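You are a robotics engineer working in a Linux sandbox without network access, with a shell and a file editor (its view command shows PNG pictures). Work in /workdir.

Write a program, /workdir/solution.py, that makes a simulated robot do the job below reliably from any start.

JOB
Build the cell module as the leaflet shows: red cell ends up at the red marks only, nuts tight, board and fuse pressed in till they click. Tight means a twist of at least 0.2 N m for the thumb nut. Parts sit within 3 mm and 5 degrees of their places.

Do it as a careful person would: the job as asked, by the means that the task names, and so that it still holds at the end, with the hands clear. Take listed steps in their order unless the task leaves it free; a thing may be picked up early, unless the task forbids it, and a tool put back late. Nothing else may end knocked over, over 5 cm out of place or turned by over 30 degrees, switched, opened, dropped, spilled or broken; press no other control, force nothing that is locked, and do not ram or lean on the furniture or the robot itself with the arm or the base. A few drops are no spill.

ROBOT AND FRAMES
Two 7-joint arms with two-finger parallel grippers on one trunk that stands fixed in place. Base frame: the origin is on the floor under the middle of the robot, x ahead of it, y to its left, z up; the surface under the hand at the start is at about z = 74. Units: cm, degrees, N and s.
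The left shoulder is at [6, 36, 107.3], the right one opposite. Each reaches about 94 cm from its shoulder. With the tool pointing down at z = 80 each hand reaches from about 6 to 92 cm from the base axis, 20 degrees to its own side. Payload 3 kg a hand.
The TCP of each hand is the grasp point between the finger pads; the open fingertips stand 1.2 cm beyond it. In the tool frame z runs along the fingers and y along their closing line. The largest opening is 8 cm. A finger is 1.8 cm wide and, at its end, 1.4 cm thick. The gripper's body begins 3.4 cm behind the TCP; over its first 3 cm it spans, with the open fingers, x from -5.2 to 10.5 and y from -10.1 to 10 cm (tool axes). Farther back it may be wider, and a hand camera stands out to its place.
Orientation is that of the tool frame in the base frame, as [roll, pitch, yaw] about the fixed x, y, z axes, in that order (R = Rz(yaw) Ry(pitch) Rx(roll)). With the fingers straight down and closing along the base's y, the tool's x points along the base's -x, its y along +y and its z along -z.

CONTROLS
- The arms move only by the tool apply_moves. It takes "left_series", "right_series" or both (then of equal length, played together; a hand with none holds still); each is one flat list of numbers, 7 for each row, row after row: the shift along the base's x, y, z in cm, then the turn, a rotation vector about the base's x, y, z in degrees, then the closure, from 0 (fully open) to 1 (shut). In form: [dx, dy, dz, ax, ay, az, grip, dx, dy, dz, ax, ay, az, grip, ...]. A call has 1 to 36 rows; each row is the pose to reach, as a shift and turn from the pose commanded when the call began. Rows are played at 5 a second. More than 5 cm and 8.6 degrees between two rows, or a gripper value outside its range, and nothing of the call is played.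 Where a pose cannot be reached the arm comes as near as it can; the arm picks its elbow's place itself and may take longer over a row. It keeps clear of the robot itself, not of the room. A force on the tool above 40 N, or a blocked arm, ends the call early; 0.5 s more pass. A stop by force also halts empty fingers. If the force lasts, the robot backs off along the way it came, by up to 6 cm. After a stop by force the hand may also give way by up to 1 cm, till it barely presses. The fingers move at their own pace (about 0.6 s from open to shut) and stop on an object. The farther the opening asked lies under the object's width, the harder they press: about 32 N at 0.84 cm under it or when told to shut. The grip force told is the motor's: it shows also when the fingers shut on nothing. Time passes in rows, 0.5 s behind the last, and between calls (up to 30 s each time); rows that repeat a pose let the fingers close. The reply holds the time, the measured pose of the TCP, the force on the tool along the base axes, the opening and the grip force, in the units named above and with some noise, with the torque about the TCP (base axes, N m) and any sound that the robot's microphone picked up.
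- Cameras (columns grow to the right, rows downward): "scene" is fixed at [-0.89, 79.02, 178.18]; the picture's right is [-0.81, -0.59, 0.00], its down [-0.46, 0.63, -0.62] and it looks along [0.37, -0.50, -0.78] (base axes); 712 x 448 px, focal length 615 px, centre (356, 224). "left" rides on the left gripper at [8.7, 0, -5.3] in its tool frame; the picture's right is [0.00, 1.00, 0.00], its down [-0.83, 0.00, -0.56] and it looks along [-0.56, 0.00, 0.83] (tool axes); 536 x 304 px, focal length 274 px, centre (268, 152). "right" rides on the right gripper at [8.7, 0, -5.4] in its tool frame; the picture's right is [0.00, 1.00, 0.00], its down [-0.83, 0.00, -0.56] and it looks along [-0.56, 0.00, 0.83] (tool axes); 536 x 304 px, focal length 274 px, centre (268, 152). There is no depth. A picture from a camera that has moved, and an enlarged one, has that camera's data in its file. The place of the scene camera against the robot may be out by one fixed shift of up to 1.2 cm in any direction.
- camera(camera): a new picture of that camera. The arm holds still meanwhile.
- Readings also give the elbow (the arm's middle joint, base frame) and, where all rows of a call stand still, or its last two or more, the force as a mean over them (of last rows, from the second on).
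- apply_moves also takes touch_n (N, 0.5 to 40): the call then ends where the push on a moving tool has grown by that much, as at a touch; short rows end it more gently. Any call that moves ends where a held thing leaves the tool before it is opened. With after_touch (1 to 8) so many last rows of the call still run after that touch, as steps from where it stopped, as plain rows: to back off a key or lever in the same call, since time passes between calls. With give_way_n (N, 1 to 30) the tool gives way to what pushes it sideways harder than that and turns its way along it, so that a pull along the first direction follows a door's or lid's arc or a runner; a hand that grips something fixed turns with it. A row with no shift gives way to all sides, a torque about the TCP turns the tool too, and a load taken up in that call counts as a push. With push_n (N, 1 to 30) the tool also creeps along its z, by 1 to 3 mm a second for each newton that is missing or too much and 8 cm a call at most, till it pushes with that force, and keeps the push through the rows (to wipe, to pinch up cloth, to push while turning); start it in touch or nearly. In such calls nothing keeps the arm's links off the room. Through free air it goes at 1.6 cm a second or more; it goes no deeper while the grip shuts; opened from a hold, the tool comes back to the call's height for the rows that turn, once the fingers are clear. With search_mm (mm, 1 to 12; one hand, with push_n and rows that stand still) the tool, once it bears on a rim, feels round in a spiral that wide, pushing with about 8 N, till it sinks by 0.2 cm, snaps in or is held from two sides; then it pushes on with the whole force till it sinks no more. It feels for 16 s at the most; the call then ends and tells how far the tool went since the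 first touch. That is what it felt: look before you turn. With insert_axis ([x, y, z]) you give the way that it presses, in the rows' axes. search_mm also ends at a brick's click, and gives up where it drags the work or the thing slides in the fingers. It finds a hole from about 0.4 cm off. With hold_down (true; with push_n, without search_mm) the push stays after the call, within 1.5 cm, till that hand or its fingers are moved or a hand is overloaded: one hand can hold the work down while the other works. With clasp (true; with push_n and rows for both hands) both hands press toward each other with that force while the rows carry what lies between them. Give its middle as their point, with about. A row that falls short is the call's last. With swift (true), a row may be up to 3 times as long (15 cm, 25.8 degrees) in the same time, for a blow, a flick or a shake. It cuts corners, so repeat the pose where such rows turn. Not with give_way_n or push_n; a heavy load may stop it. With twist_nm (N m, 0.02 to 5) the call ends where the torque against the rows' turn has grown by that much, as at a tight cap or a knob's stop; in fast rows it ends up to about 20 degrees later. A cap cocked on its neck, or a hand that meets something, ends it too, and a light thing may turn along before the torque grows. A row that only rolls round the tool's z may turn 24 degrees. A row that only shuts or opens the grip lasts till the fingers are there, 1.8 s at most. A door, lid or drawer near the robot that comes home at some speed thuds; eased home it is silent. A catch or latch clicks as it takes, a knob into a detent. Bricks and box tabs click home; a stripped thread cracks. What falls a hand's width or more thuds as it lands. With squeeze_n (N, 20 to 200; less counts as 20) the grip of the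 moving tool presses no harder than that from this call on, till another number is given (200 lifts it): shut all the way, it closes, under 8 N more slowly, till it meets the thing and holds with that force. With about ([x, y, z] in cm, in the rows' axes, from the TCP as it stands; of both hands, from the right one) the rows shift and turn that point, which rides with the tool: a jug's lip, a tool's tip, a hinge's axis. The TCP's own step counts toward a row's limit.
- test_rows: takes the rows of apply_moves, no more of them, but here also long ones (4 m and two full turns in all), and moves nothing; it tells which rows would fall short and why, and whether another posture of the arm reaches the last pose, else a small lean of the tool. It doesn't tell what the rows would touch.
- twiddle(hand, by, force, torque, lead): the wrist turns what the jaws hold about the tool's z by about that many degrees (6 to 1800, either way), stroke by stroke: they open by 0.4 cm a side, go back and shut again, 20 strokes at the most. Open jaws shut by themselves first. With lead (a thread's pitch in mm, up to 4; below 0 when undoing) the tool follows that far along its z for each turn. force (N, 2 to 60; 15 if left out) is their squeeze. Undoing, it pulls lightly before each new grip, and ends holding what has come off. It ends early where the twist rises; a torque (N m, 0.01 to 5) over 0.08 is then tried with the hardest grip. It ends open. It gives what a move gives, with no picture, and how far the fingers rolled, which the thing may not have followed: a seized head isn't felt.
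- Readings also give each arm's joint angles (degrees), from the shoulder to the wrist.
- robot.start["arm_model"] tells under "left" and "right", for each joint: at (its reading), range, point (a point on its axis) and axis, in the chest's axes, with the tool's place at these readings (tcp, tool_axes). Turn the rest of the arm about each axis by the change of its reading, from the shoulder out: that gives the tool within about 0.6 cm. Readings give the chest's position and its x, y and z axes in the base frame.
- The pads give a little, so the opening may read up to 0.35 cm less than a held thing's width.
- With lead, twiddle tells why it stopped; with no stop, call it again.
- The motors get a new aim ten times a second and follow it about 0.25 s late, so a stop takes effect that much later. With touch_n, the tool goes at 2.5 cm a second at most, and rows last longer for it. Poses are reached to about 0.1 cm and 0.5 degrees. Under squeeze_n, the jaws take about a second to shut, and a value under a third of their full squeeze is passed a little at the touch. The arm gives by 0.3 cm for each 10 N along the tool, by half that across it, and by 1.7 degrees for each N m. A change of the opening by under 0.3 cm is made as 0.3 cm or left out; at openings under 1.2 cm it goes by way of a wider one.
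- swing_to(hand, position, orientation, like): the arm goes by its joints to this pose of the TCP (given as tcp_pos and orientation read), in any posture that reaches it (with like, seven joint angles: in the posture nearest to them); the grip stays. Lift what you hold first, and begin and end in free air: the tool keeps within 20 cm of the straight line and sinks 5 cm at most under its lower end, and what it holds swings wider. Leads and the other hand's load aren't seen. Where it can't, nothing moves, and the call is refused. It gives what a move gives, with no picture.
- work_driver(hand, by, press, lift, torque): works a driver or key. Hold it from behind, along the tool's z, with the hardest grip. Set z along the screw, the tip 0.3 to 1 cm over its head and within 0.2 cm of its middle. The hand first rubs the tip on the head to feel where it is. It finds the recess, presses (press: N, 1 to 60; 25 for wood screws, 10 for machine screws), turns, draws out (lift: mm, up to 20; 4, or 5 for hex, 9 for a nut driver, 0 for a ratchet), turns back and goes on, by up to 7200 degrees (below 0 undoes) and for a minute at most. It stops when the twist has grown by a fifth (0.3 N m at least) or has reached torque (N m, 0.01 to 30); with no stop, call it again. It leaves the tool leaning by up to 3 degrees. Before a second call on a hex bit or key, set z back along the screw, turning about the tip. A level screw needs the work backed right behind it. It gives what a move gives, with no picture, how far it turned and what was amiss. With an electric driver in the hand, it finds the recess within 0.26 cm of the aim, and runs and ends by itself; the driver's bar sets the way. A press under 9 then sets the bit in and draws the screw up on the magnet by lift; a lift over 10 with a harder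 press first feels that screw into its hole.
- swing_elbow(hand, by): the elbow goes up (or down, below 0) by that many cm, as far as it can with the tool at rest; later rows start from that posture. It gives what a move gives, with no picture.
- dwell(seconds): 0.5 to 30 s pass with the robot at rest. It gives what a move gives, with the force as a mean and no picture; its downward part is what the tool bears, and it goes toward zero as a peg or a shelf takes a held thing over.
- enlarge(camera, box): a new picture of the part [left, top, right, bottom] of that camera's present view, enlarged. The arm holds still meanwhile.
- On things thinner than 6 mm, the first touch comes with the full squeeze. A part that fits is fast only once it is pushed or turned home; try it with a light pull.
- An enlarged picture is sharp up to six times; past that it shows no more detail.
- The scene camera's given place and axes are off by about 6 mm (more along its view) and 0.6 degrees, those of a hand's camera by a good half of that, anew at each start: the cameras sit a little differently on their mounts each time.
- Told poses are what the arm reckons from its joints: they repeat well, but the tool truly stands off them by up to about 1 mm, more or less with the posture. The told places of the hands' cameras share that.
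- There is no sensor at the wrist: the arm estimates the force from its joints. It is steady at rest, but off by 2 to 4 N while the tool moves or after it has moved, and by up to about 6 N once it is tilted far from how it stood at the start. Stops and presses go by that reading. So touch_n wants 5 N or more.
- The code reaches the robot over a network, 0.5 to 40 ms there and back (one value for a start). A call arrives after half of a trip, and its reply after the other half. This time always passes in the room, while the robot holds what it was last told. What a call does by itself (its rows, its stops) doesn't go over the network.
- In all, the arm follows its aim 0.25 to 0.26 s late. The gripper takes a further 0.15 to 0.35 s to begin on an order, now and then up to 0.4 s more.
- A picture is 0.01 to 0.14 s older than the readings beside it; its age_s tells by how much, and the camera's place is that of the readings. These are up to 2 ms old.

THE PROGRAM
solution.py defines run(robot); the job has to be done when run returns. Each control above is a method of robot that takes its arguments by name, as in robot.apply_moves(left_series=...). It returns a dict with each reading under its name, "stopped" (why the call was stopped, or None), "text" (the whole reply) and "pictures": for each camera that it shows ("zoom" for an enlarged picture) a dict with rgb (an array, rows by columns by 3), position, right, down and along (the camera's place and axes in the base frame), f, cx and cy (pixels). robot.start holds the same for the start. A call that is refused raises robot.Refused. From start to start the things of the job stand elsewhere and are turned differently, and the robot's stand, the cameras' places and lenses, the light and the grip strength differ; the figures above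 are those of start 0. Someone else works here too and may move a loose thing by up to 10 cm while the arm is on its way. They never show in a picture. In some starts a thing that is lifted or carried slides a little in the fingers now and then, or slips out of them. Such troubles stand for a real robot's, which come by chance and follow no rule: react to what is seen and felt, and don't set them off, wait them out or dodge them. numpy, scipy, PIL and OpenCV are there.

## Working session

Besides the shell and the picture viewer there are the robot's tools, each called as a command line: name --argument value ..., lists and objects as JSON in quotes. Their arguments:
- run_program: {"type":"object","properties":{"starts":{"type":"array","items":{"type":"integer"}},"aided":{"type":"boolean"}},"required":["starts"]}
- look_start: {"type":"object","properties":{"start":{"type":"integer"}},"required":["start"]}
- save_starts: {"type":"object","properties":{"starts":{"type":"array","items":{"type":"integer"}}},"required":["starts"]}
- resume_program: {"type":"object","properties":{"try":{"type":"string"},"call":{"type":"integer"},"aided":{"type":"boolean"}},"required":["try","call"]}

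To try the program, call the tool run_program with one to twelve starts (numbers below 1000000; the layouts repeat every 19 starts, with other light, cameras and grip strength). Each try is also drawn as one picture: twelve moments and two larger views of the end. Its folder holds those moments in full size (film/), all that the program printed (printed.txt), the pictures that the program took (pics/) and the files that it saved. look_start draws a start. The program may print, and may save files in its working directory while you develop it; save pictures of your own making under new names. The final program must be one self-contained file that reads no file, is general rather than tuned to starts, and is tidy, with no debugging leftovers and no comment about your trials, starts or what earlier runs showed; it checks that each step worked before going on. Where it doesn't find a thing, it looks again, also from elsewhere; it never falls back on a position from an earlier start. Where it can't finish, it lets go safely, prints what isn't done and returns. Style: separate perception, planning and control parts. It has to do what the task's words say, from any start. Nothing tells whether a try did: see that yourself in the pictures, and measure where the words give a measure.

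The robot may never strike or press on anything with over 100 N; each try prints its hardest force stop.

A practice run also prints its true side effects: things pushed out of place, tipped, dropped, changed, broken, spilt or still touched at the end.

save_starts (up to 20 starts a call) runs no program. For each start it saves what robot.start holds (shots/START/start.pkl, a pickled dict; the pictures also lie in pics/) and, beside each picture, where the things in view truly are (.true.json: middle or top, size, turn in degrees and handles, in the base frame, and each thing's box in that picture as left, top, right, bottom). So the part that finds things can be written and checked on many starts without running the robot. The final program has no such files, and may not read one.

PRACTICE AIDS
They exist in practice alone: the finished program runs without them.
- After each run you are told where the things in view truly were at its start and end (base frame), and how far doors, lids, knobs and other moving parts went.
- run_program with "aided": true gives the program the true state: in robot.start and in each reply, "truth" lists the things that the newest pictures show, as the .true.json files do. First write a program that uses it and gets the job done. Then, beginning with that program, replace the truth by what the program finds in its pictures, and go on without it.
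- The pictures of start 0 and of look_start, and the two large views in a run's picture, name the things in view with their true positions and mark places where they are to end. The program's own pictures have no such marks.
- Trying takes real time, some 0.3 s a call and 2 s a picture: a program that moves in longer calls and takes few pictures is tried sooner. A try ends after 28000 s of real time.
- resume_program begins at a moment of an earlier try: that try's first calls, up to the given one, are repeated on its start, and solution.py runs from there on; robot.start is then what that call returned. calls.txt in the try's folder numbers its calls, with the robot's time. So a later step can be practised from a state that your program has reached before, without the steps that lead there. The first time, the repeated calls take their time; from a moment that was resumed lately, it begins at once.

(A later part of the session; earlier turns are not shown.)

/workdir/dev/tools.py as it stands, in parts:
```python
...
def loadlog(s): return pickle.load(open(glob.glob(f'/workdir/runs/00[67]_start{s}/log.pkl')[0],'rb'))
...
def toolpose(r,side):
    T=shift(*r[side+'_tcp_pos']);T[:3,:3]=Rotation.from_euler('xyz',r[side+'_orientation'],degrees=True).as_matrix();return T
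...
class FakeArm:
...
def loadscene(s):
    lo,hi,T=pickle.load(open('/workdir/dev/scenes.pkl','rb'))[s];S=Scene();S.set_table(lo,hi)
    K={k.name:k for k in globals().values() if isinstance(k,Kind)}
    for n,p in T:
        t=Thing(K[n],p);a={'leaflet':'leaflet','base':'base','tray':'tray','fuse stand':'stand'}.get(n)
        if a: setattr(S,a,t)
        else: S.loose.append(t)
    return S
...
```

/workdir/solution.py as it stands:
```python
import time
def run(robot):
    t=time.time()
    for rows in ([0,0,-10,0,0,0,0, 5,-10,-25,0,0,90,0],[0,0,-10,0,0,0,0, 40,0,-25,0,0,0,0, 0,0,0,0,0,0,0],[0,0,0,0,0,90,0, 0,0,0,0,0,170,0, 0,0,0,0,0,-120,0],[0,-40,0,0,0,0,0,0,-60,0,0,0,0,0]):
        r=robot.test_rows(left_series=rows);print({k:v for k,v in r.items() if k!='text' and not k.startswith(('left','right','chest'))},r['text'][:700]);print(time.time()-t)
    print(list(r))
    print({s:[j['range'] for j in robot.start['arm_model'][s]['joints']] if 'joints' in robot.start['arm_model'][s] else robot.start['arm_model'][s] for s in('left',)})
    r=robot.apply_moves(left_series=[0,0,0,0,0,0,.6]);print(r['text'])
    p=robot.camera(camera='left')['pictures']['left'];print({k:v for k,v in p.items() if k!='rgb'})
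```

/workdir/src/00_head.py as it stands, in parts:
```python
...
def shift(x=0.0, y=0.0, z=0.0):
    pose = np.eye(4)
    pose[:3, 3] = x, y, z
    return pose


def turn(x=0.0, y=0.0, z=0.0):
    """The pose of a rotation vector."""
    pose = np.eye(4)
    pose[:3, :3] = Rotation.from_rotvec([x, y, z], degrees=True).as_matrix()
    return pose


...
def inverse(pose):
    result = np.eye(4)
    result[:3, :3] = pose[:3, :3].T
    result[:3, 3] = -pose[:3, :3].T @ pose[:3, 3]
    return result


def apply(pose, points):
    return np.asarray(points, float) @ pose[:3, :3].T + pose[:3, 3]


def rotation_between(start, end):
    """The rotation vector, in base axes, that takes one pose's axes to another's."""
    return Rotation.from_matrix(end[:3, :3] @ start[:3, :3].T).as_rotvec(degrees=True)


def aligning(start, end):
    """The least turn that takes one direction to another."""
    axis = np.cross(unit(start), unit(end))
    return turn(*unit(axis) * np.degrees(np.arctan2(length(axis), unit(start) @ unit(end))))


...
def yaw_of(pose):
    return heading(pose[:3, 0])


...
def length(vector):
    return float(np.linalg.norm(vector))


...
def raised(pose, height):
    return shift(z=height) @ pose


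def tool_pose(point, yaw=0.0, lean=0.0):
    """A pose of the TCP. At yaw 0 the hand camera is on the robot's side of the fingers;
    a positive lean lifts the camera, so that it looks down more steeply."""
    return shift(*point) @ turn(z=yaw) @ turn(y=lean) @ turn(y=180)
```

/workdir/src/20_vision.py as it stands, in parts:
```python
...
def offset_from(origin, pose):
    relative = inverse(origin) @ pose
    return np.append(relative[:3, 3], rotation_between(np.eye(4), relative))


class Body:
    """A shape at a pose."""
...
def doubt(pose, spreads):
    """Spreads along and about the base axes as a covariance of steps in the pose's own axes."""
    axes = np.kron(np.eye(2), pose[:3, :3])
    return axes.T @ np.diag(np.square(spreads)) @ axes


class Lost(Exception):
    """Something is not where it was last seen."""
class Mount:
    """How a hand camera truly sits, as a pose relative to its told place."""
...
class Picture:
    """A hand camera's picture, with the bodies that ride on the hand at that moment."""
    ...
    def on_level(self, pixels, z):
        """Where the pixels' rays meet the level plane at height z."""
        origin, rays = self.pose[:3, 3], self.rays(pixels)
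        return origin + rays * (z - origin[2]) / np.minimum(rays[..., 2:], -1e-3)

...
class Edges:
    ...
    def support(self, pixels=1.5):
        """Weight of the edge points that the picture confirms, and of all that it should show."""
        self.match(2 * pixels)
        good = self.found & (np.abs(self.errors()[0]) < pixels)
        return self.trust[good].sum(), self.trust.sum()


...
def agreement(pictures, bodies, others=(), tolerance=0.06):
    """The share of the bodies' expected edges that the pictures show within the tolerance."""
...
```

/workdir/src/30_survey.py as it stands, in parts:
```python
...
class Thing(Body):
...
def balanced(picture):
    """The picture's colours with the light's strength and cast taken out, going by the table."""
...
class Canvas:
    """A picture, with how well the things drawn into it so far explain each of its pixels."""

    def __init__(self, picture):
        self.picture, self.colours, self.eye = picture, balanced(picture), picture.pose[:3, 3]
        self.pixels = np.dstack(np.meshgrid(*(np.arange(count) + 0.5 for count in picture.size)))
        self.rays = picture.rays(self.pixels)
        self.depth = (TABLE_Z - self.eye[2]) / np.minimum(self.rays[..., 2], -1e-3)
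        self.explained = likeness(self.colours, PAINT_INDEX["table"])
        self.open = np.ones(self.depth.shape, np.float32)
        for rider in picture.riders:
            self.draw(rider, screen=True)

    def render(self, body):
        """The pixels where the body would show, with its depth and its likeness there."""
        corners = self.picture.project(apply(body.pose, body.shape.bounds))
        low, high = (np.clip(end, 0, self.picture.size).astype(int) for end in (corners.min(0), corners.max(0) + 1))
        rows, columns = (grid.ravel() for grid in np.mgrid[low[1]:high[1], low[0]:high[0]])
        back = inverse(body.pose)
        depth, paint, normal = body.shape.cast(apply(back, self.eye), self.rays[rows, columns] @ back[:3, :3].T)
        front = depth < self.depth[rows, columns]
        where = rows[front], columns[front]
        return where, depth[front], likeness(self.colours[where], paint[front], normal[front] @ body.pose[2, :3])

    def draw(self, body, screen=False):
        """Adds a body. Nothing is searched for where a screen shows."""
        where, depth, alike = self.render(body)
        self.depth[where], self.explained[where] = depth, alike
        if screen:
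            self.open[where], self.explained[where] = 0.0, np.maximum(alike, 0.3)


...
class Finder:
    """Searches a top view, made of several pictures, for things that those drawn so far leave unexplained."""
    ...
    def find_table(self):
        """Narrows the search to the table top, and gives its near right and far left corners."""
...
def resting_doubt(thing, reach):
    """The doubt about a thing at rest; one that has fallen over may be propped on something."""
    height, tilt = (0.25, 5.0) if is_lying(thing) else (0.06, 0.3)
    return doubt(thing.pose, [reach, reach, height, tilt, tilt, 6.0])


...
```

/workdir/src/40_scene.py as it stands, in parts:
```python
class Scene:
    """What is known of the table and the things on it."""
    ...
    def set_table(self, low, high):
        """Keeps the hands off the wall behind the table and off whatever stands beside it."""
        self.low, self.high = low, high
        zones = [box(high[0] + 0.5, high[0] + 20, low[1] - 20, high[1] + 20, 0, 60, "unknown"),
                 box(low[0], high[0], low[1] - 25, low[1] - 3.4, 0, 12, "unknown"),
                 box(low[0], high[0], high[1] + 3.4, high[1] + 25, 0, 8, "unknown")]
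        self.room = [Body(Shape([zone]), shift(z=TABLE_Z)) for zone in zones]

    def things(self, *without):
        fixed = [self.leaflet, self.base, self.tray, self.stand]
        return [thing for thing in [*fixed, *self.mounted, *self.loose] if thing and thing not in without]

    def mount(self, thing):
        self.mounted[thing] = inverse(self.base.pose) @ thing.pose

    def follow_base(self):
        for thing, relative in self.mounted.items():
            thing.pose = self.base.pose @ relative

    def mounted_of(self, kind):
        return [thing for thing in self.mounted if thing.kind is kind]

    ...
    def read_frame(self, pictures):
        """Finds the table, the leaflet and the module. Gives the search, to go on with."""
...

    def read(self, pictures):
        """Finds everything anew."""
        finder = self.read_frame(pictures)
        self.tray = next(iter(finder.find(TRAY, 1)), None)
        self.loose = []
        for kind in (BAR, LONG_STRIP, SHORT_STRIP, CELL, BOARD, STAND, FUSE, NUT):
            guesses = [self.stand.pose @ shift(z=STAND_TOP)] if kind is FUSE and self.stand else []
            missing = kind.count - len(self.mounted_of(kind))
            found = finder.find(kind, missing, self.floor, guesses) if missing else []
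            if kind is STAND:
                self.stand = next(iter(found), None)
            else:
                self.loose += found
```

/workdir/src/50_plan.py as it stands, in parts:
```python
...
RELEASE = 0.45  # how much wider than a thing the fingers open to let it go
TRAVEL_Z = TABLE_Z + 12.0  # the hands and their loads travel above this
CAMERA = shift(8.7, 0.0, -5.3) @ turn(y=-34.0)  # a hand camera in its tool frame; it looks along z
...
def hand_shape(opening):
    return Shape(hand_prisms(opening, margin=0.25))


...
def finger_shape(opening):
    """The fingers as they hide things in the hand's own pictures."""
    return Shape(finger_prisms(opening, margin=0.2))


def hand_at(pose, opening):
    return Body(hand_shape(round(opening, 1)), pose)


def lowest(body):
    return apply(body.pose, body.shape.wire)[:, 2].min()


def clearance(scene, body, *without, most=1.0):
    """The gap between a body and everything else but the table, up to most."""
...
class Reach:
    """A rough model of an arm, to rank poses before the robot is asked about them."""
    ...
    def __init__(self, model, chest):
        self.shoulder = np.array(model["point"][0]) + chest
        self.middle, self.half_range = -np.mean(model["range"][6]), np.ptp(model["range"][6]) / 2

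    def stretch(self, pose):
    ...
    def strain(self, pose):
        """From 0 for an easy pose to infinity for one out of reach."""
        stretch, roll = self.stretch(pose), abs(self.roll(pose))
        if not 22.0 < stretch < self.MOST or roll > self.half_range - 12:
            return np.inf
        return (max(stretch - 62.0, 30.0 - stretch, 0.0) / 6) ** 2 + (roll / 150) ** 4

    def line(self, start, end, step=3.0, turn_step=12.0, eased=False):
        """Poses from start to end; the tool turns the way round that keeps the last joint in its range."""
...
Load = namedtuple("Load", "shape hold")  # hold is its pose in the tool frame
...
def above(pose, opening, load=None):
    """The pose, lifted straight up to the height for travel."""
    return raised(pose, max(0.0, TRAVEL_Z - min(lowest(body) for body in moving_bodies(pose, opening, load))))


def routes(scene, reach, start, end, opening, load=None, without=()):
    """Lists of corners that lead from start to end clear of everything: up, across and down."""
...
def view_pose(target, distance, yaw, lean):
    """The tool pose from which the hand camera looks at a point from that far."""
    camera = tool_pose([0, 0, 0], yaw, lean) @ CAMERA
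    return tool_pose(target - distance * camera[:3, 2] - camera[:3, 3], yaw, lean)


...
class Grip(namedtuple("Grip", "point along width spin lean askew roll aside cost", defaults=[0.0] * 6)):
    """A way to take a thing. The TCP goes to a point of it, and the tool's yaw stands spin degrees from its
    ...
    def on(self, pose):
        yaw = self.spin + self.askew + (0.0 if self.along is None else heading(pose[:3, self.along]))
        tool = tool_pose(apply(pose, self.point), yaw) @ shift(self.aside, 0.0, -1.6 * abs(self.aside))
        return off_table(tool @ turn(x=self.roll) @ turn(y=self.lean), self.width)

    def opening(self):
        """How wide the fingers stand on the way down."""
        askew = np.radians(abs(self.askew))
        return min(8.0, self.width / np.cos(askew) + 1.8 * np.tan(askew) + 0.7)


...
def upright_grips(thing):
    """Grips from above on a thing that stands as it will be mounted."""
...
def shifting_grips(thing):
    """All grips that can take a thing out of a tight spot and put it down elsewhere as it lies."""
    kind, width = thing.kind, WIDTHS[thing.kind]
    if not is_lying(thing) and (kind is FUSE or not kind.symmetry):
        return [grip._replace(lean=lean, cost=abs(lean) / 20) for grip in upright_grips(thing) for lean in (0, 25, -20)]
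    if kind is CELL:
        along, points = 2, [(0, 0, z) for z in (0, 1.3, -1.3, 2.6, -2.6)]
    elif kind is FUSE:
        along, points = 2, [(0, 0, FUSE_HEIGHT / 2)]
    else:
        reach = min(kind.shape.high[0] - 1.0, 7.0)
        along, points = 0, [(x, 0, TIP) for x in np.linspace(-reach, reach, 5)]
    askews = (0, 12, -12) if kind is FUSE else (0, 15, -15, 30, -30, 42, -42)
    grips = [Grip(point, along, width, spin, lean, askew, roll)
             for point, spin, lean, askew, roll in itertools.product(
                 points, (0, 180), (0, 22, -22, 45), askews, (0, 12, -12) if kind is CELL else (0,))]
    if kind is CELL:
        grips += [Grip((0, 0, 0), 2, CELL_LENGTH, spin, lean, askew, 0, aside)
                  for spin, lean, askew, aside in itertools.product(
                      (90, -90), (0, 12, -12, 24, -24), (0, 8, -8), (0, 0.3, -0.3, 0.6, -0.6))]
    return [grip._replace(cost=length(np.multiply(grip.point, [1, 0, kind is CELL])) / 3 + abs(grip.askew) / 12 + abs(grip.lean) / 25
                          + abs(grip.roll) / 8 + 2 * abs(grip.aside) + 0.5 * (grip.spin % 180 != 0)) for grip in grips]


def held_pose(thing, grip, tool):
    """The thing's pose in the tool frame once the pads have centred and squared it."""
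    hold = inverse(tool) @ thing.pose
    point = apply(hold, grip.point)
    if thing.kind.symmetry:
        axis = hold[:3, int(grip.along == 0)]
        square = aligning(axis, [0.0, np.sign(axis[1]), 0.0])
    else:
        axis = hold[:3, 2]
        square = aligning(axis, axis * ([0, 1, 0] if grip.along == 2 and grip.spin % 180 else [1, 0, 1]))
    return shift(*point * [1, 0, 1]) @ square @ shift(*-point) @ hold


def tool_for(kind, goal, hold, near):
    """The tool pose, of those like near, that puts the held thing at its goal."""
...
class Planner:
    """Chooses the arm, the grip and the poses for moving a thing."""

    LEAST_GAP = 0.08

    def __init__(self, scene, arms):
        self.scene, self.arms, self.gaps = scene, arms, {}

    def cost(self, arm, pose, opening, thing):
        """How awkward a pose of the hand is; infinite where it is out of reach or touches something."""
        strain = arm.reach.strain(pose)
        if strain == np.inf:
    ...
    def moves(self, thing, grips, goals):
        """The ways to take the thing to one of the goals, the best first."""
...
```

```bash
cd /workdir; python3 - <<'E'
p='/workdir/src/50_plan.py';s=open(p).read()
a=s.index('    if thing.kind.symmetry:\n        axis = hold[:3, int(');b=s.index('    return shift(*point * [1, 0, 1]) @ square')
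s=s[:a]+'''    if thing.kind.symmetry or abs(hold[1, 2]) > 0.75:
        axis = hold[:3, np.abs(hold[1, :3]).argmax()]
        square = aligning(axis, axis * [0, 1, 0])
    else:
        square = aligning(hold[:3, 2], hold[:3, 2] * [1, 0, 1])
'''+s[b:]
s=s.replace('''                      (90, -90), (0, 12, -12, 24, -24), (0, 8, -8), (0, 0.3, -0.3, 0.6, -0.6))]
''','''                      (90, -90), (0, 12, -12, 24, -24), (0, 8, -8), (0, 0.3, -0.3, 0.6, -0.6))]
    if kind is FUSE:
        grips += [Grip((0, 0, (FUSE_HEIGHT - BLADE_LENGTH) / 2), 2, FUSE_HEIGHT + BLADE_LENGTH, spin, 0, askew)
                  for spin, askew in itertools.product((90, -90), askews)]
''').replace('askews = (0, 12, -12) if kind is FUSE','askews = (0, 11, -11, 22, -22) if kind is FUSE').replace('''along, points = 2, [(0, 0, FUSE_HEIGHT / 2)]''','''along, points = 2, [(0, 0, 1.0), (0, 0, 1.6)]''')
open(p,'w').write(s)
p='/workdir/src/30_survey.py';s=open(p).read()
s=s.replace('''    def __init__(self, picture):
        self.picture, self.colours, self.eye = picture, balanced(picture), picture.pose[:3, 3]
        self.pixels = np.dstack(np.meshgrid(*(np.arange(count) + 0.5 for count in picture.size)))
''','''    def __init__(self, picture, stride=1):
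        self.picture, self.stride, self.eye = picture, stride, picture.pose[:3, 3]
        self.colours = balanced(picture)[::stride, ::stride]
        self.pixels = np.dstack(np.meshgrid(*(np.arange(0, count, stride) + 0.5 for count in picture.size)))
''').replace('''        low, high = (np.clip(end, 0, self.picture.size).astype(int) for end in (corners.min(0), corners.max(0) + 1))
''','''        low, high = (np.clip(end / self.stride, 0, self.depth.shape[::-1]).astype(int)
                     for end in (corners.min(0), corners.max(0) + self.stride))
''')
open(p,'w').write(s)
p='/workdir/src/40_scene.py';s=open(p).read()
s=s.replace('''    def read(self, pictures):
        """Finds everything anew."""''','''    def read(self, pictures, held=()):
        """Finds everything anew that is neither mounted nor held."""''').replace('kind.count - len(self.mounted_of(kind))','kind.count - sum(thing.kind is kind for thing in [*self.mounted, *held])')
s+='''
    def strange_area(self, picture):
        """The largest patch of table, in square cm, that shows something where the scene has nothing."""
        canvas = Canvas(picture, stride=2)
        table_depth = canvas.depth.copy()
        for thing in self.things():
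            canvas.draw(thing)
        spots = picture.on_level(canvas.pixels, TABLE_Z)[..., :2]
        bare = (canvas.depth == table_depth) & ((spots > self.low + 1) & (spots < self.high - 1)).all(-1) & (table_depth < 40)
        bare = cv2.erode(np.uint8(bare), np.ones((7, 7), np.uint8))
        strange = cv2.morphologyEx(bare * (canvas.explained < 0.04), cv2.MORPH_OPEN, np.ones((3, 3), np.uint8))
        count, labels = cv2.connectedComponents(strange)
        areas = np.square(table_depth * canvas.stride / picture.focal)
        return max((areas[labels == label].sum() for label in range(1, count)), default=0.0)
'''
open(p,'w').write(s)
E
cat > src/60_arm.py <<'E'


# ======================================================================================
# Control
# ======================================================================================

TOUCH = 6.0  # the push at which a careful move stops


class Arm:
    """One arm with its gripper and camera."""

    def __init__(self, robot, side, scene):
        self.robot, self.side, self.scene = robot, side, scene
        self.reach = Reach(robot.start["arm_model"][side], np.array(robot.start["chest position"]))
        self.rest = tool_pose([42.0, 1.3 * self.reach.shoulder[1], 112.0])
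        self.mount, self.parked = Mount(), False
        self.asked, self.load, self.hold = 8.0, None, None
        self.read(robot.start)

    def read(self, reply):
        self.reply = reply
        self.pose = shift(*reply[f"{self.side}_tcp_pos"])
        self.pose[:3, :3] = Rotation.from_euler("xyz", reply[f"{self.side}_orientation"], degrees=True).as_matrix()
        self.opening = reply[f"{self.side}_grip_width"]
        if self.load:
            self.load.pose = self.pose @ self.hold

    def call(self, control, **arguments):
        """Uses a control, and gives the reason for which it stopped early, if any."""
        self.read(getattr(self.robot, control)(**arguments))
        if self.load and self.opening < 0.3:
            name, self.load = self.load.kind.name, None
            raise Lost(f"the {name}, which slipped out of the fingers")
        return self.reply["stopped"]

    def series(self, poses):
        rows = [[*(pose[:3, 3] - self.pose[:3, 3]), *rotation_between(self.pose, pose), 1 - self.asked / 8] for pose in poses]
        return {f"{self.side}_series": [float(number) for row in rows for number in row]}

    def play(self, poses, **options):
        """Moves through the poses, in as many calls as it takes, until something stops it."""
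        poses = list(poses)
        while poses:
            count = 1
            while count < min(36, len(poses)) and length(rotation_between(self.pose, poses[count])) < 170:
                count += 1
            stopped = self.call("apply_moves", **self.series(poses[:count]), **options)
            if stopped:
                return stopped
            poses = poses[count:]
        return None

    def can_follow(self, corners):
        poses = [pose for start, end in zip([self.pose, *corners], corners) for pose in self.reach.line(start, end, 25.0, 50.0)]
        return "fall short" not in self.robot.test_rows(**self.series(poses[:36]))["text"]

    def follow(self, corners):
        """Moves through free air from corner to corner."""
        self.parked, poses = False, []
        for start, end in zip([self.pose, *corners], corners):
            if length(offset_from(start, end)) > 0.02:
                poses += self.reach.line(start, end, 4.0, 8.0, eased=True)
        stopped = self.play(poses + corners[-1:])
        if stopped or length(self.pose[:3, 3] - corners[-1][:3, 3]) > 0.5:
            raise Lost(f"the way of the {self.side} arm ({stopped})")

    def carried(self):
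        return Load(self.load.shape, self.hold) if self.load else None

    def way_to(self, goal, opening, then=()):
        """A clear route to the goal that the arm can follow, and go on from to further poses; or None."""
        options = routes(self.scene, self.reach, self.pose, goal, max(opening, self.opening), self.carried())
        return next((route for route in itertools.islice(options, 3) if self.can_follow([*route, *then])), None)

    def travel(self, goal, opening=None, route=None):
        """Goes up, across and down to the goal, and sets the empty fingers on the way across."""
        route = route or self.way_to(goal, opening or self.opening)
        if not route:
            raise Lost(f"a way for the {self.side} arm")
        if opening is not None and not self.load:
            if route[0][2, 3] - self.pose[2, 3] > 2.0 and lowest(hand_at(self.pose, self.opening)) < TRAVEL_Z - 2.0:
                self.follow(route[:1])
            self.asked = opening
        self.follow(route)

    def park(self):
        if not self.parked:
            self.travel(self.rest)
            self.parked = True

    def creep(self, goal, step, touch=TOUCH):
        """Goes straight to the goal in short steps. Tells whether it met something on the way."""
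        return bool(self.play(self.reach.line(self.pose, goal, step, 1.0), touch_n=touch))

    def set_opening(self, opening):
        self.asked = opening
        self.play([self.pose])

    def look(self, points=None, margin=0.6):
        """A picture from the hand camera; of the given points alone, if there are any."""
        riders = [Body(finger_shape(round(self.opening, 1)), self.pose)]
        if points is None:
            return Picture(self.robot.camera(camera=self.side)["pictures"][self.side], self.mount, riders)
        plain = self.robot.start["pictures"][self.side]
        size = np.array(plain["rgb"].shape[1::-1])
        seen = apply(inverse(self.pose @ CAMERA @ turn(z=90) @ self.mount.pose), points)
        seen = seen[seen[:, 2] > 1.0]
        pixels = size / 2 + plain["f"] * seen[:, :2] / seen[:, 2:]
        border = margin * plain["f"] / seen[:, 2].mean()
        low, high = np.clip(pixels.min(0) - border, 0, size), np.clip(pixels.max(0) + border, 0, size)
        half = size / 2 * max(1 / 6, *((high - low) / size))
        middle = np.clip((low + high) / 2, half, size - half)
        box = [float(edge) for edge in (*(middle - half), *(middle + half))]
        return Picture(self.robot.enlarge(camera=self.side, box=box)["pictures"]["zoom"], self.mount, riders)
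E
cat > src/70_job.py <<'E'


# ======================================================================================
# The job
# ======================================================================================

MOUNT_DOUBT = [0.2, 0.2, 0.5, 0.3, 0.3, 0.3]
WOBBLE_DOUBT = [0.025, 0.025, 0.025, 0.05, 0.05, 0.05]

Seat = namedtuple("Seat", "name kind support relative entry")


def outline(thing):
    return apply(thing.pose, thing.shape.bounds)


class Job:
    def __init__(self, robot):
        self.scene = Scene()
        self.arms = [Arm(robot, side, self.scene) for side in ("left", "right")]

    def use(self, arm):
        for other in self.arms:
            if other is not arm:
                other.park()
        return arm

    def planner(self):
        return Planner(self.scene, self.arms)

    # Looking

    def view_from(self, arm, poses, points=None):
        """Pictures from those of the poses that the arm can go to."""
        pictures = []
        for pose in poses:
            clear = clearance(self.scene, hand_at(pose, 8.0), most=1.5) >= 1.5 and arm.reach.strain(pose) < np.inf
            route = clear and self.use(arm).way_to(pose, 8.0)
            if route:
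                arm.travel(pose, 8.0, route)
                pictures.append(arm.look(points))
                if arm.load:
                    pictures[-1].riders.append(Body(arm.load.shape, arm.load.pose))
        return pictures

    def overview(self, nudge=0.0):
        """Pictures of the whole table from above."""
        (near, right), (_, left) = self.scene.low, self.scene.high
        pictures = []
        for arm, end in zip(self.arms, (left, right)):
            middle = (left + right) / 2
            spots = [(12, 0.2, 24), (12, 0.62, 24), (25, 0.62, 16)]
            poses = [view_pose(np.array([near + x + nudge + 47 * np.tan(np.radians(34 - lean)), middle + part * (end - middle), TABLE_Z]),
                               47 / np.cos(np.radians(34 - lean)), 0.0, lean) for x, part, lean in spots]
            pictures += self.view_from(arm, poses)
        return pictures

    def get_to_know(self):
        """Finds the table, and on it the base, which shows how the hand cameras truly sit."""
        first = []
        for arm in self.arms:
            arm.parked = True
        for arm in self.arms:
            arm.travel(view_pose(np.array([52.0, 0.7 * arm.reach.shoulder[1], TABLE_Z]), 54.0, 0.0, 22.0), 8.0)
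            first.append(arm.look())
        self.scene.set_table(*Finder(first).find_table())
        pictures = self.overview()
        self.scene.read_frame(pictures)
        base, close = self.scene.base, []
        for arm in self.arms[::-1]:
            side = np.sign(arm.reach.shoulder[1])
            views = [(26, 0, 22), (26, 0, -5), (26, -80 * side, 15), (28, 45 * side, 5)]
            close += self.view_from(arm, [view_pose(base.position + UP, *view) for view in views], outline(base))
        spreads = {base: [0.5, 0.5, 0.1, 0.05, 0.05, 1.0], **{arm.mount: MOUNT_DOUBT for arm in self.arms}}
        fit(pictures + close, spreads, reach=0.6)
        share = fit(pictures + close, {**spreads, **{picture.wobble: WOBBLE_DOUBT for picture in close}}, reach=0.1, rounds=3)
        print("calibrated", share, [offset_from(np.eye(4), arm.mount.pose) for arm in self.arms])
        self.scene.read(pictures)

    def survey(self, nudge=0.0):
        self.scene.read(self.overview(nudge), [arm.load for arm in self.arms if arm.load])

    def find_again(self, arm, thing):
        """Takes a close look at a loose thing and its surroundings."""
        strange = self.scene.strange_area(arm.look())
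        picture = arm.look(outline(thing), margin=1.0)
        before = thing.pose
        share = fit([picture], {thing: resting_doubt(thing, 0.4)}, self.scene.things(), reach=0.6, rounds=8)
        print("  look", thing.kind.name, "strange %.1f share %.2f" % (strange, share), thing.position - before[:3, 3])
        if share < 0.45 or strange > 2.0:
            raise Lost(f"the {thing.kind.name}" if share < 0.45 else "a thing that was moved")

    def check_hold(self, arm, picture, support=None):
        """Measures how the load sits in the fingers, and where its support stands, in one picture."""
        spreads = {arm.load: doubt(inverse(arm.pose) @ arm.load.pose, [0.2, 0.05, 0.2, 0.3, 2.0, 0.3])}
        if support:
            spreads[support] = doubt(support.pose, [0.2, 0.2, 0.1, 0.1, 0.1, 0.5])
        before = [thing.pose for thing in spreads]
        fit([picture], spreads, self.scene.things(), reach=0.4, rounds=8)
        shares = [agreement([picture], [thing], [arm.load, *self.scene.things()]) for thing in spreads]
        print("  hold", np.round(shares, 2), offset_from(np.eye(4), inverse(arm.pose) @ arm.load.pose @ inverse(arm.hold)), (inverse(arm.pose) @ arm.load.pose)[:3, 3] - arm.hold[:3, 3],
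              support and support.position - before[1][:3, 3])
        arm.hold = inverse(arm.pose) @ arm.load.pose
        self.scene.follow_base()
        if min(shares) < 0.4:
            raise Lost("the held " + arm.load.kind.name if shares[0] < 0.4 else "the " + support.kind.name)

    # Moving things

    def take(self, moves):
        """Carries out the first half of the first of the moves that the arm can follow, and gives that move."""
        for move in moves[:6]:
            arm, thing, grip = self.use(move.arm), move.thing, move.grip
            load = Load(thing.shape, held_pose(thing, grip, move.pick))
            hover = above(move.pick, grip.opening())
            over = [above(pose, grip.width, load) for pose in (move.pick, move.place)]
            route = arm.way_to(hover, grip.opening(), then=[move.pick, *over, move.place])
            if route:
                break
        else:
            return None
        arm.travel(hover, 8.0 if grip.opening() > 4 else 5.0, route)
        self.find_again(arm, thing)
        pick = grip.on(thing.pose)
        if clearance(self.scene, hand_at(pick, grip.opening()), thing) < 0:
            raise Lost(f"the room round the {thing.kind.name}")
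        arm.asked = grip.opening()
        top = apply(thing.pose, thing.shape.wire)[:, 2].max()
        arm.follow([raised(pick, hover[2, 3] - pick[2, 3]), raised(pick, top + 0.7 - lowest(hand_at(pick, grip.width)))])
        if arm.creep(pick, 0.35) and arm.pose[2, 3] - pick[2, 3] > 0.25:
            raise Lost(f"the room round the {thing.kind.name}")
        arm.set_opening(0.0)
        print("  gripped", arm.side, arm.opening, grip, (arm.pose[:3, 3] - pick[:3, 3]))
        if not -0.5 < arm.opening - grip.width < 0.25:
            arm.set_opening(grip.opening())
            raise Lost(f"the {thing.kind.name}")
        arm.load, arm.hold, arm.width = thing, held_pose(thing, grip, arm.pose), grip.width
        self.scene.loose.remove(thing)
        arm.follow([raised(arm.pose, 1.5)])
        return move

    def let_go(self, arm):
        thing, arm.load = arm.load, None
        arm.set_opening(arm.width + RELEASE)
        arm.follow([raised(arm.pose, 1.5), above(arm.pose, arm.opening)])
        return thing

    def seat(self, arm, seat, near):
        """Brings the load over its seat, lines it up by sight and lowers it in."""
        def place():
            return tool_for(seat.kind, seat.support.pose @ seat.relative, arm.hold, near)

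        def look():
            spot = (seat.support.pose @ seat.relative)[:3, 3]
            points = np.vstack([outline(arm.load), spot + [(-4, -4, -3), (4, 4, -3), (-4, 4, -3), (4, -4, -3)]])
            self.check_hold(arm, arm.look(points), seat.support)

        arm.travel(above(place(), arm.opening, arm.carried()))
        look()
        arm.follow([raised(place(), arm.pose[2, 3] - place()[2, 3]), raised(place(), seat.entry + 0.6)])
        look()
        arm.follow([raised(place(), seat.entry + 0.3)])
        met = arm.creep(raised(place(), seat.entry - 0.3), 0.12) or arm.creep(raised(place(), -0.2), 0.15)
        print("  seat", met, arm.pose[2, 3] - place()[2, 3], arm.reply[arm.side + "_wrist_force"])
        if arm.pose[2, 3] - place()[2, 3] > 0.4:
            raise Lost("the seat")
        thing = self.let_go(arm)
        thing.pose = seat.support.pose @ seat.relative
        self.scene.mount(thing)
E
cat > dev/h_common.py <<'E'


# ---- dev harness
import pickle, time, traceback
np.set_printoptions(precision=2, suppress=True, linewidth=200)
_fit, _count = fit, [0]
def fit(pictures, spreads, others=(), reach=0.6, rounds=6):
    before = {t: t.pose for t in spreads}
    share = _fit(pictures, spreads, others, reach, rounds)
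    if len(pictures) <= 3 and pictures[0].focal != 0:
        _count[0] += 1
        bodies = [t for t in spreads if isinstance(t, Body)]
        nm = lambda b: getattr(getattr(b, 'kind', None), 'name', None)
        pickle.dump(dict(pics=[dict(rgb=p.rgb, f=p.focal, cx=p.centre[0], cy=p.centre[1], position=p.told[:3, 3], right=p.told[:3, 0], down=p.told[:3, 1], along=p.told[:3, 2], mount=p.mount.pose, tool=p.riders[0].pose, open=-2 * p.riders[0].shape.low[1] - 5.4) for p in pictures],
                         free=[(nm(b), before[b], b.pose, spreads[b]) for b in bodies], others=[(nm(b), b.pose) for b in others if b not in bodies and nm(b)], reach=reach), open('fit%03d.pkl' % _count[0], 'wb'))
    return share
E
cat > dev/h1.py <<'E'
def run(robot):
    t0=time.time();job=Job(robot);job.get_to_know();S=job.scene
    print(S.low,S.high,len(S.things()),'t',time.time()-t0,job.arms[0].reply['time_s'])
    for k in POCKETS[:7][::-1][:4]:
        seat=Seat('cell',CELL,S.base,shift(k.x,k.y,4.15)@turn(x=0 if k.red_up else 180),1.35)
        P=job.planner();moves=[]
        for c in sorted([c for c in S.loose if c.kind is CELL and c.pose[2,2]*(1 if k.red_up else -1)>.9],key=lambda c:length(c.position-S.base.position))[:3]:
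            moves+=[m for m in P.moves(c,upright_grips(c),[S.base.pose@seat.relative]) if m.place[:3,0]@S.base.pose[:3,0]<-.99]
        moves.sort(key=lambda m:m.cost);print(k,len(moves),'t',time.time()-t0,job.arms[0].reply['time_s'])
        m=job.take(moves);job.seat(m.arm,seat,m.place)
E
cat > dev/build.sh <<'E'
#!/bin/bash
# build.sh [harness]: solution.py = src/*.py (+ dev harness)
cd /workdir; cat src/*.py > solution.py
if [ -n "$1" ]; then cat dev/h_common.py dev/$1.py >> solution.py; fi
python3 -m py_compile solution.py && wc -l solution.py
E
chmod +x dev/build.sh; dev/build.sh h1
python3 - <<'E'
exec(open('/workdir/dev/tools.py').read())
log,tr=loadlog(1);t,sd,c,r=log[0];print(offset_from(toolpose(r,sd)@CAMERA@turn(z=90),Picture(c,Mount()).told))
E
```

```text
1496 solution.py
[ 0.01  -0.086 -0.131 -0.268  0.065 -0.072]
```

run_program --starts '[1]' --aided true

```text
start 1: the program crashed; ended at 61 s after 54 calls; force stops 0; side effects: none; picture: runs/010_start1/film.png
truly, at the start (base frame, cm): battery base middle [54.0, 0.0, 79.4], turned 91.0 degrees; battery cell middle [57.5, 29.0, 77.9], turned 90.0 degrees; battery cell middle [47.5, 25.0, 77.9], turned 137.0 degrees; battery cell middle [62.5, 25.0, 77.9], turned -176.0 degrees; battery cell middle [52.5, 29.0, 77.9], turned -129.0 degrees; battery cell middle [59.1, 43.3, 77.5], turned -158.0 degrees; battery cell middle [57.5, 21.0, 77.9], turned -35.0 degrees; battery cell middle [52.5, 21.0, 77.9], turned 12.0 degrees; battery cell middle [53.5, 43.3, 77.5], turned -65.0 degrees; battery cell middle [47.5, 21.0, 77.9], turned 106.0 degrees; battery cell middle [75.6, 25.3, 77.5], turned 111.0 degrees; battery cell middle [52.5, 25.0, 77.9], turned -160.0 degrees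; battery cell middle [39.1, 20.3, 77.5], turned 106.0 degrees; battery cell middle [57.5, 33.0, 77.9], turned -66.0 degrees; long contact strip middle [42.2, -10.5, 74.7], turned -109.0 degrees; short contact strip middle [48.1, -30.3, 74.7], turned 67.0 degrees
truly, at the end (base frame, cm): battery base middle [54.0, 0.0, 79.4], turned 91.0 degrees; battery cell middle [57.5, 29.0, 77.9], turned 90.0 degrees; battery cell middle [47.5, 25.0, 77.9], turned 137.0 degrees; battery cell middle [62.5, 25.0, 77.9], turned -176.0 degrees; battery cell middle [52.5, 29.0, 77.9], turned -129.0 degrees; battery cell middle [59.1, 43.3, 77.5], turned -158.0 degrees; battery cell middle [57.5, 21.0, 77.9], turned -35.0 degrees; battery cell middle [52.5, 21.0, 77.9], turned 12.0 degrees; battery cell middle [53.5, 43.3, 77.5], turned -65.0 degrees; battery cell middle [47.5, 21.0, 77.9], turned 106.0 degrees; battery cell middle [75.6, 25.3, 77.5], turned 111.0 degrees; battery cell middle [52.5, 25.0, 77.9], turned -160.0 degrees; battery cell middle [39.1, 20.3, 77.5], turned 106.0 degrees; battery cell middle [57.5, 33.0, 77.9], turned -66.0 degrees; long contact strip middle [42.2, -10.5, 74.7], turned -109.0 degrees; short contact strip middle [48.1, -30.3, 74.7], turned 67.0 degrees
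calibrated 0.7215601752068413 [array([ 0.14, -0.25,  0.15, -0.09, -0.03,  0.16]), array([-0.01,  0.13,  0.31,  0.07, -0.01,  0.07])]
[ 35.   -49.67] [88.   53.33] 24 t 43.51228976249695 60.9
Pocket(x=7.4399999999999995, y=-1.955, red_up=True) 0 t 44.55087971687317 60.9
Traceback (most recent call last):
  File "solution.py", line 1496, in run
    m=job.take(moves);job.seat(m.arm,seat,m.place)
                               ^^^^^
AttributeError: 'NoneType' object has no attribute 'arm'
```

```bash
cd /workdir; python3 - <<'E'
p='/workdir/src/50_plan.py';s=open(p).read()
s=s.replace('''        self.middle, self.half_range = -np.mean(model["range"][6]), np.ptp(model["range"][6]) / 2
''','''        self.middle = -np.mean(model["range"][6]) * np.sign(np.dot(model["axis"][6], model["tool_axes"][2]))
        self.half_range = np.ptp(model["range"][6]) / 2
''')
open(p,'w').write(s)
E
cat > dev/h1.py <<'E'
def run(robot):
    t0=time.time();job=Job(robot);job.get_to_know();S=job.scene;print([a.reach.middle for a in job.arms])
    print(S.low,S.high,len(S.things()),'t',time.time()-t0,job.arms[0].reply['time_s'])
    far=lambda k:-length(apply(S.base.pose,[k.x,k.y,0])-job.arms[0].reach.shoulder)
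    for k in sorted(POCKETS[:7],key=far)[:4]:
        seat=Seat('cell',CELL,S.base,shift(k.x,k.y,4.15)@turn(x=0 if k.red_up else 180),1.35)
        P=job.planner();moves=[]
        for c in sorted([c for c in S.loose if c.kind is CELL and c.pose[2,2]*(1 if k.red_up else -1)>.9],key=lambda c:length(c.position-S.base.position))[:3]:
            moves+=[m for m in P.moves(c,upright_grips(c),[S.base.pose@seat.relative]) if abs(m.place[:3,0]@S.base.pose[:3,0])>.99]
        moves.sort(key=lambda m:m.cost);print(k,len(moves),'t',time.time()-t0,job.arms[0].reply['time_s'])
        m=job.take(moves);job.seat(m.arm,seat,m.place)
E
dev/build.sh h1; wc -l src/*
```

```text
1498 solution.py
   96 src/00_head.py
  120 src/10_shapes.py
  151 src/12_parts.py
  242 src/20_vision.py
  203 src/30_survey.py
   81 src/40_scene.py
  294 src/50_plan.py
  115 src/60_arm.py
  169 src/70_job.py
 1471 total
```

run_program --starts '[1]' --aided true

```text
start 1: the program crashed; ended at 61 s after 54 calls; force stops 0; side effects: none; picture: runs/011_start1/film.png
truly, at the start (base frame, cm): battery base middle [54.0, 0.0, 79.4], turned 91.0 degrees; battery cell middle [57.5, 29.0, 77.9], turned 90.0 degrees; battery cell middle [47.5, 25.0, 77.9], turned 137.0 degrees; battery cell middle [62.5, 25.0, 77.9], turned -176.0 degrees; battery cell middle [52.5, 29.0, 77.9], turned -129.0 degrees; battery cell middle [59.1, 43.3, 77.5], turned -158.0 degrees; battery cell middle [57.5, 21.0, 77.9], turned -35.0 degrees; battery cell middle [52.5, 21.0, 77.9], turned 12.0 degrees; battery cell middle [53.5, 43.3, 77.5], turned -65.0 degrees; battery cell middle [47.5, 21.0, 77.9], turned 106.0 degrees; battery cell middle [75.6, 25.3, 77.5], turned 111.0 degrees; battery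 cell middle [52.5, 25.0, 77.9], turned -160.0 degrees; battery cell middle [39.1, 20.3, 77.5], turned 106.0 degrees; battery cell middle [57.5, 33.0, 77.9], turned -66.0 degrees; long contact strip middle [42.2, -10.5, 74.7], turned -109.0 degrees; short contact strip middle [48.1, -30.3, 74.7], turned 67.0 degrees
truly, at the end (base frame, cm): battery base middle [54.0, 0.0, 79.4], turned 91.0 degrees; battery cell middle [57.5, 29.0, 77.9], turned 90.0 degrees; battery cell middle [47.5, 25.0, 77.9], turned 137.0 degrees; battery cell middle [62.5, 25.0, 77.9], turned -176.0 degrees; battery cell middle [52.5, 29.0, 77.9], turned -129.0 degrees; battery cell middle [59.1, 43.3, 77.5], turned -158.0 degrees; battery cell middle [57.5, 21.0, 77.9], turned -35.0 degrees; battery cell middle [52.5, 21.0, 77.9], turned 12.0 degrees; battery cell middle [53.5, 43.3, 77.5], turned -65.0 degrees; battery cell middle [47.5, 21.0, 77.9], turned 106.0 degrees; battery cell middle [75.6, 25.3, 77.5], turned 111.0 degrees; battery cell middle [52.5, 25.0, 77.9], turned -160.0 degrees; battery cell middle [39.1, 20.3, 77.5], turned 106.0 degrees; battery cell middle [57.5, 33.0, 77.9], turned -66.0 degrees; long contact strip middle [42.2, -10.5, 74.7], turned -109.0 degrees; short contact strip middle [48.1, -30.3, 74.7], turned 67.0 degrees
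calibrated 0.734010152284264 [array([ 0.13, -0.21,  0.16,  0.02, -0.03,  0.12]), array([-0.01,  0.1 ,  0.34,  0.  , -0.01,  0.01])]
[np.float64(-45.0), np.float64(45.0)]
[ 35.   -49.67] [88.   53.33] 24 t 42.75971245765686 61.1
Pocket(x=-7.4399999999999995, y=-1.955, red_up=True) 0 t 43.677611351013184 61.1
Traceback (most recent call last):
  File "solution.py", line 1498, in run
    m=job.take(moves);job.seat(m.arm,seat,m.place)
                               ^^^^^
AttributeError: 'NoneType' object has no attribute 'arm'
```

```bash
cd /workdir; sed -i 's/hand_prisms(opening, margin=0.25)/hand_prisms(opening, margin=0.15)/; s/LEAST_GAP = 0.08/LEAST_GAP = 0.05/' src/50_plan.py
cat > /tmp/t.py <<'E'
exec(open('/workdir/dev/tools.py').read())
arms=[FakeArm('left'),FakeArm('right')]
for s in range(19):
    S=loadscene(s);P=Planner(S,arms);S.loose=[];row=''
    for k in POCKETS:
        c=Thing(CELL,S.base.pose@shift(k.x,k.y,4.15));r=''
        for a in arms:
            r+=''.join((a.side[0] if sp else a.side[0].upper()) for sp in(0,180) if P.cost(a,tool_pose(c.position+3.35*UP,yaw_of(S.base.pose)+sp),2.55,c)<np.inf)
        row+='%-5s'%r;S.mount(c)
    print(s,round(yaw_of(S.base.pose)),row)
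E
python3 /tmp/t.py;dev/build.sh h1
```

```text
0 -90 Lr   Lr   Lr   Lr   Lr   Lr   Lr   Lr   Lr   Lr   Lr   Lr   Lr   
1 91 lR   lR   lR   lR   lR   lR   lR   lR   lR   lR   lR   lR   lR   
2 -101 Lr   Lr   Lr   Lr   Lr   Lr   Lr   Lr   Lr   Lr   Lr   Lr   Lr   
3 83 lR   lR   lR   lR   lR   lR   lR   lR   lR   lR   lR   lR   lR   
4 -86 Lr   Lr   Lr   Lr   Lr   Lr   Lr   Lr   Lr   Lr   Lr   Lr   Lr   
5 -94 Lr   Lr   Lr   Lr   Lr   Lr   Lr   Lr   Lr   Lr   Lr   Lr   Lr   
6 6 LlRr LlRr LlRr LlRr LlRr LlRr LlRr LlRr LlRr LlRr LlRr LlRr LlRr 
7 -109 Llr  Llr  Llr  Llr  Lr   Lr   Lr   Llr  Llr  Llr  Llr  Llr  Lr   
8 76 lR   lR   lR   lR   lR   lR   lR   lR   lR   lR   lR   lR   lR   
9 -82 Lr   Lr   Lr   LRr  LRr  LRr  LRr  Lr   Lr   Lr   LRr  LRr  LRr  
10 -89 Lr   Lr   Lr   Lr   Lr   Lr   Lr   Lr   Lr   Lr   Lr   Lr   Lr   
11 -91 Lr   Lr   Lr   Lr   Lr   Lr   Lr   Lr   Lr   Lr   Lr   Lr   Lr   
12 -95 Lr   Lr   Lr   Lr   Lr   Lr   r    Lr   Lr   Lr   Lr   r    r    
13 3 LlRr LlRr LlRr LlRr LlRr LlRr LlRr LlRr LlRr LlRr LlRr LlRr LlRr 
14 -85 Lr   Lr   Lr   Lr   Lr   Lr   Lr   Lr   Lr   Lr   Lr   Lr   Lr   
15 -93 Lr   Lr   Lr   Lr   Lr   Lr   Lr   Lr   Lr   Lr   Lr   Lr   Lr   
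16 -87 Lr   Lr   Lr   Rr   Rr   Rr   Rr   Lr   Lr   Rr   Rr   Rr   Rr   
17 -89 Lr   Lr   Lr   Lr   Lr   Lr   Lr   Lr   Lr   Lr   Lr   Lr   Lr   
18 -85 Lr   Lr   Lr   Lr   Lr   LRr  LRr  Lr   Lr   Lr   Lr   Lr   LRr  
1498 solution.py
```

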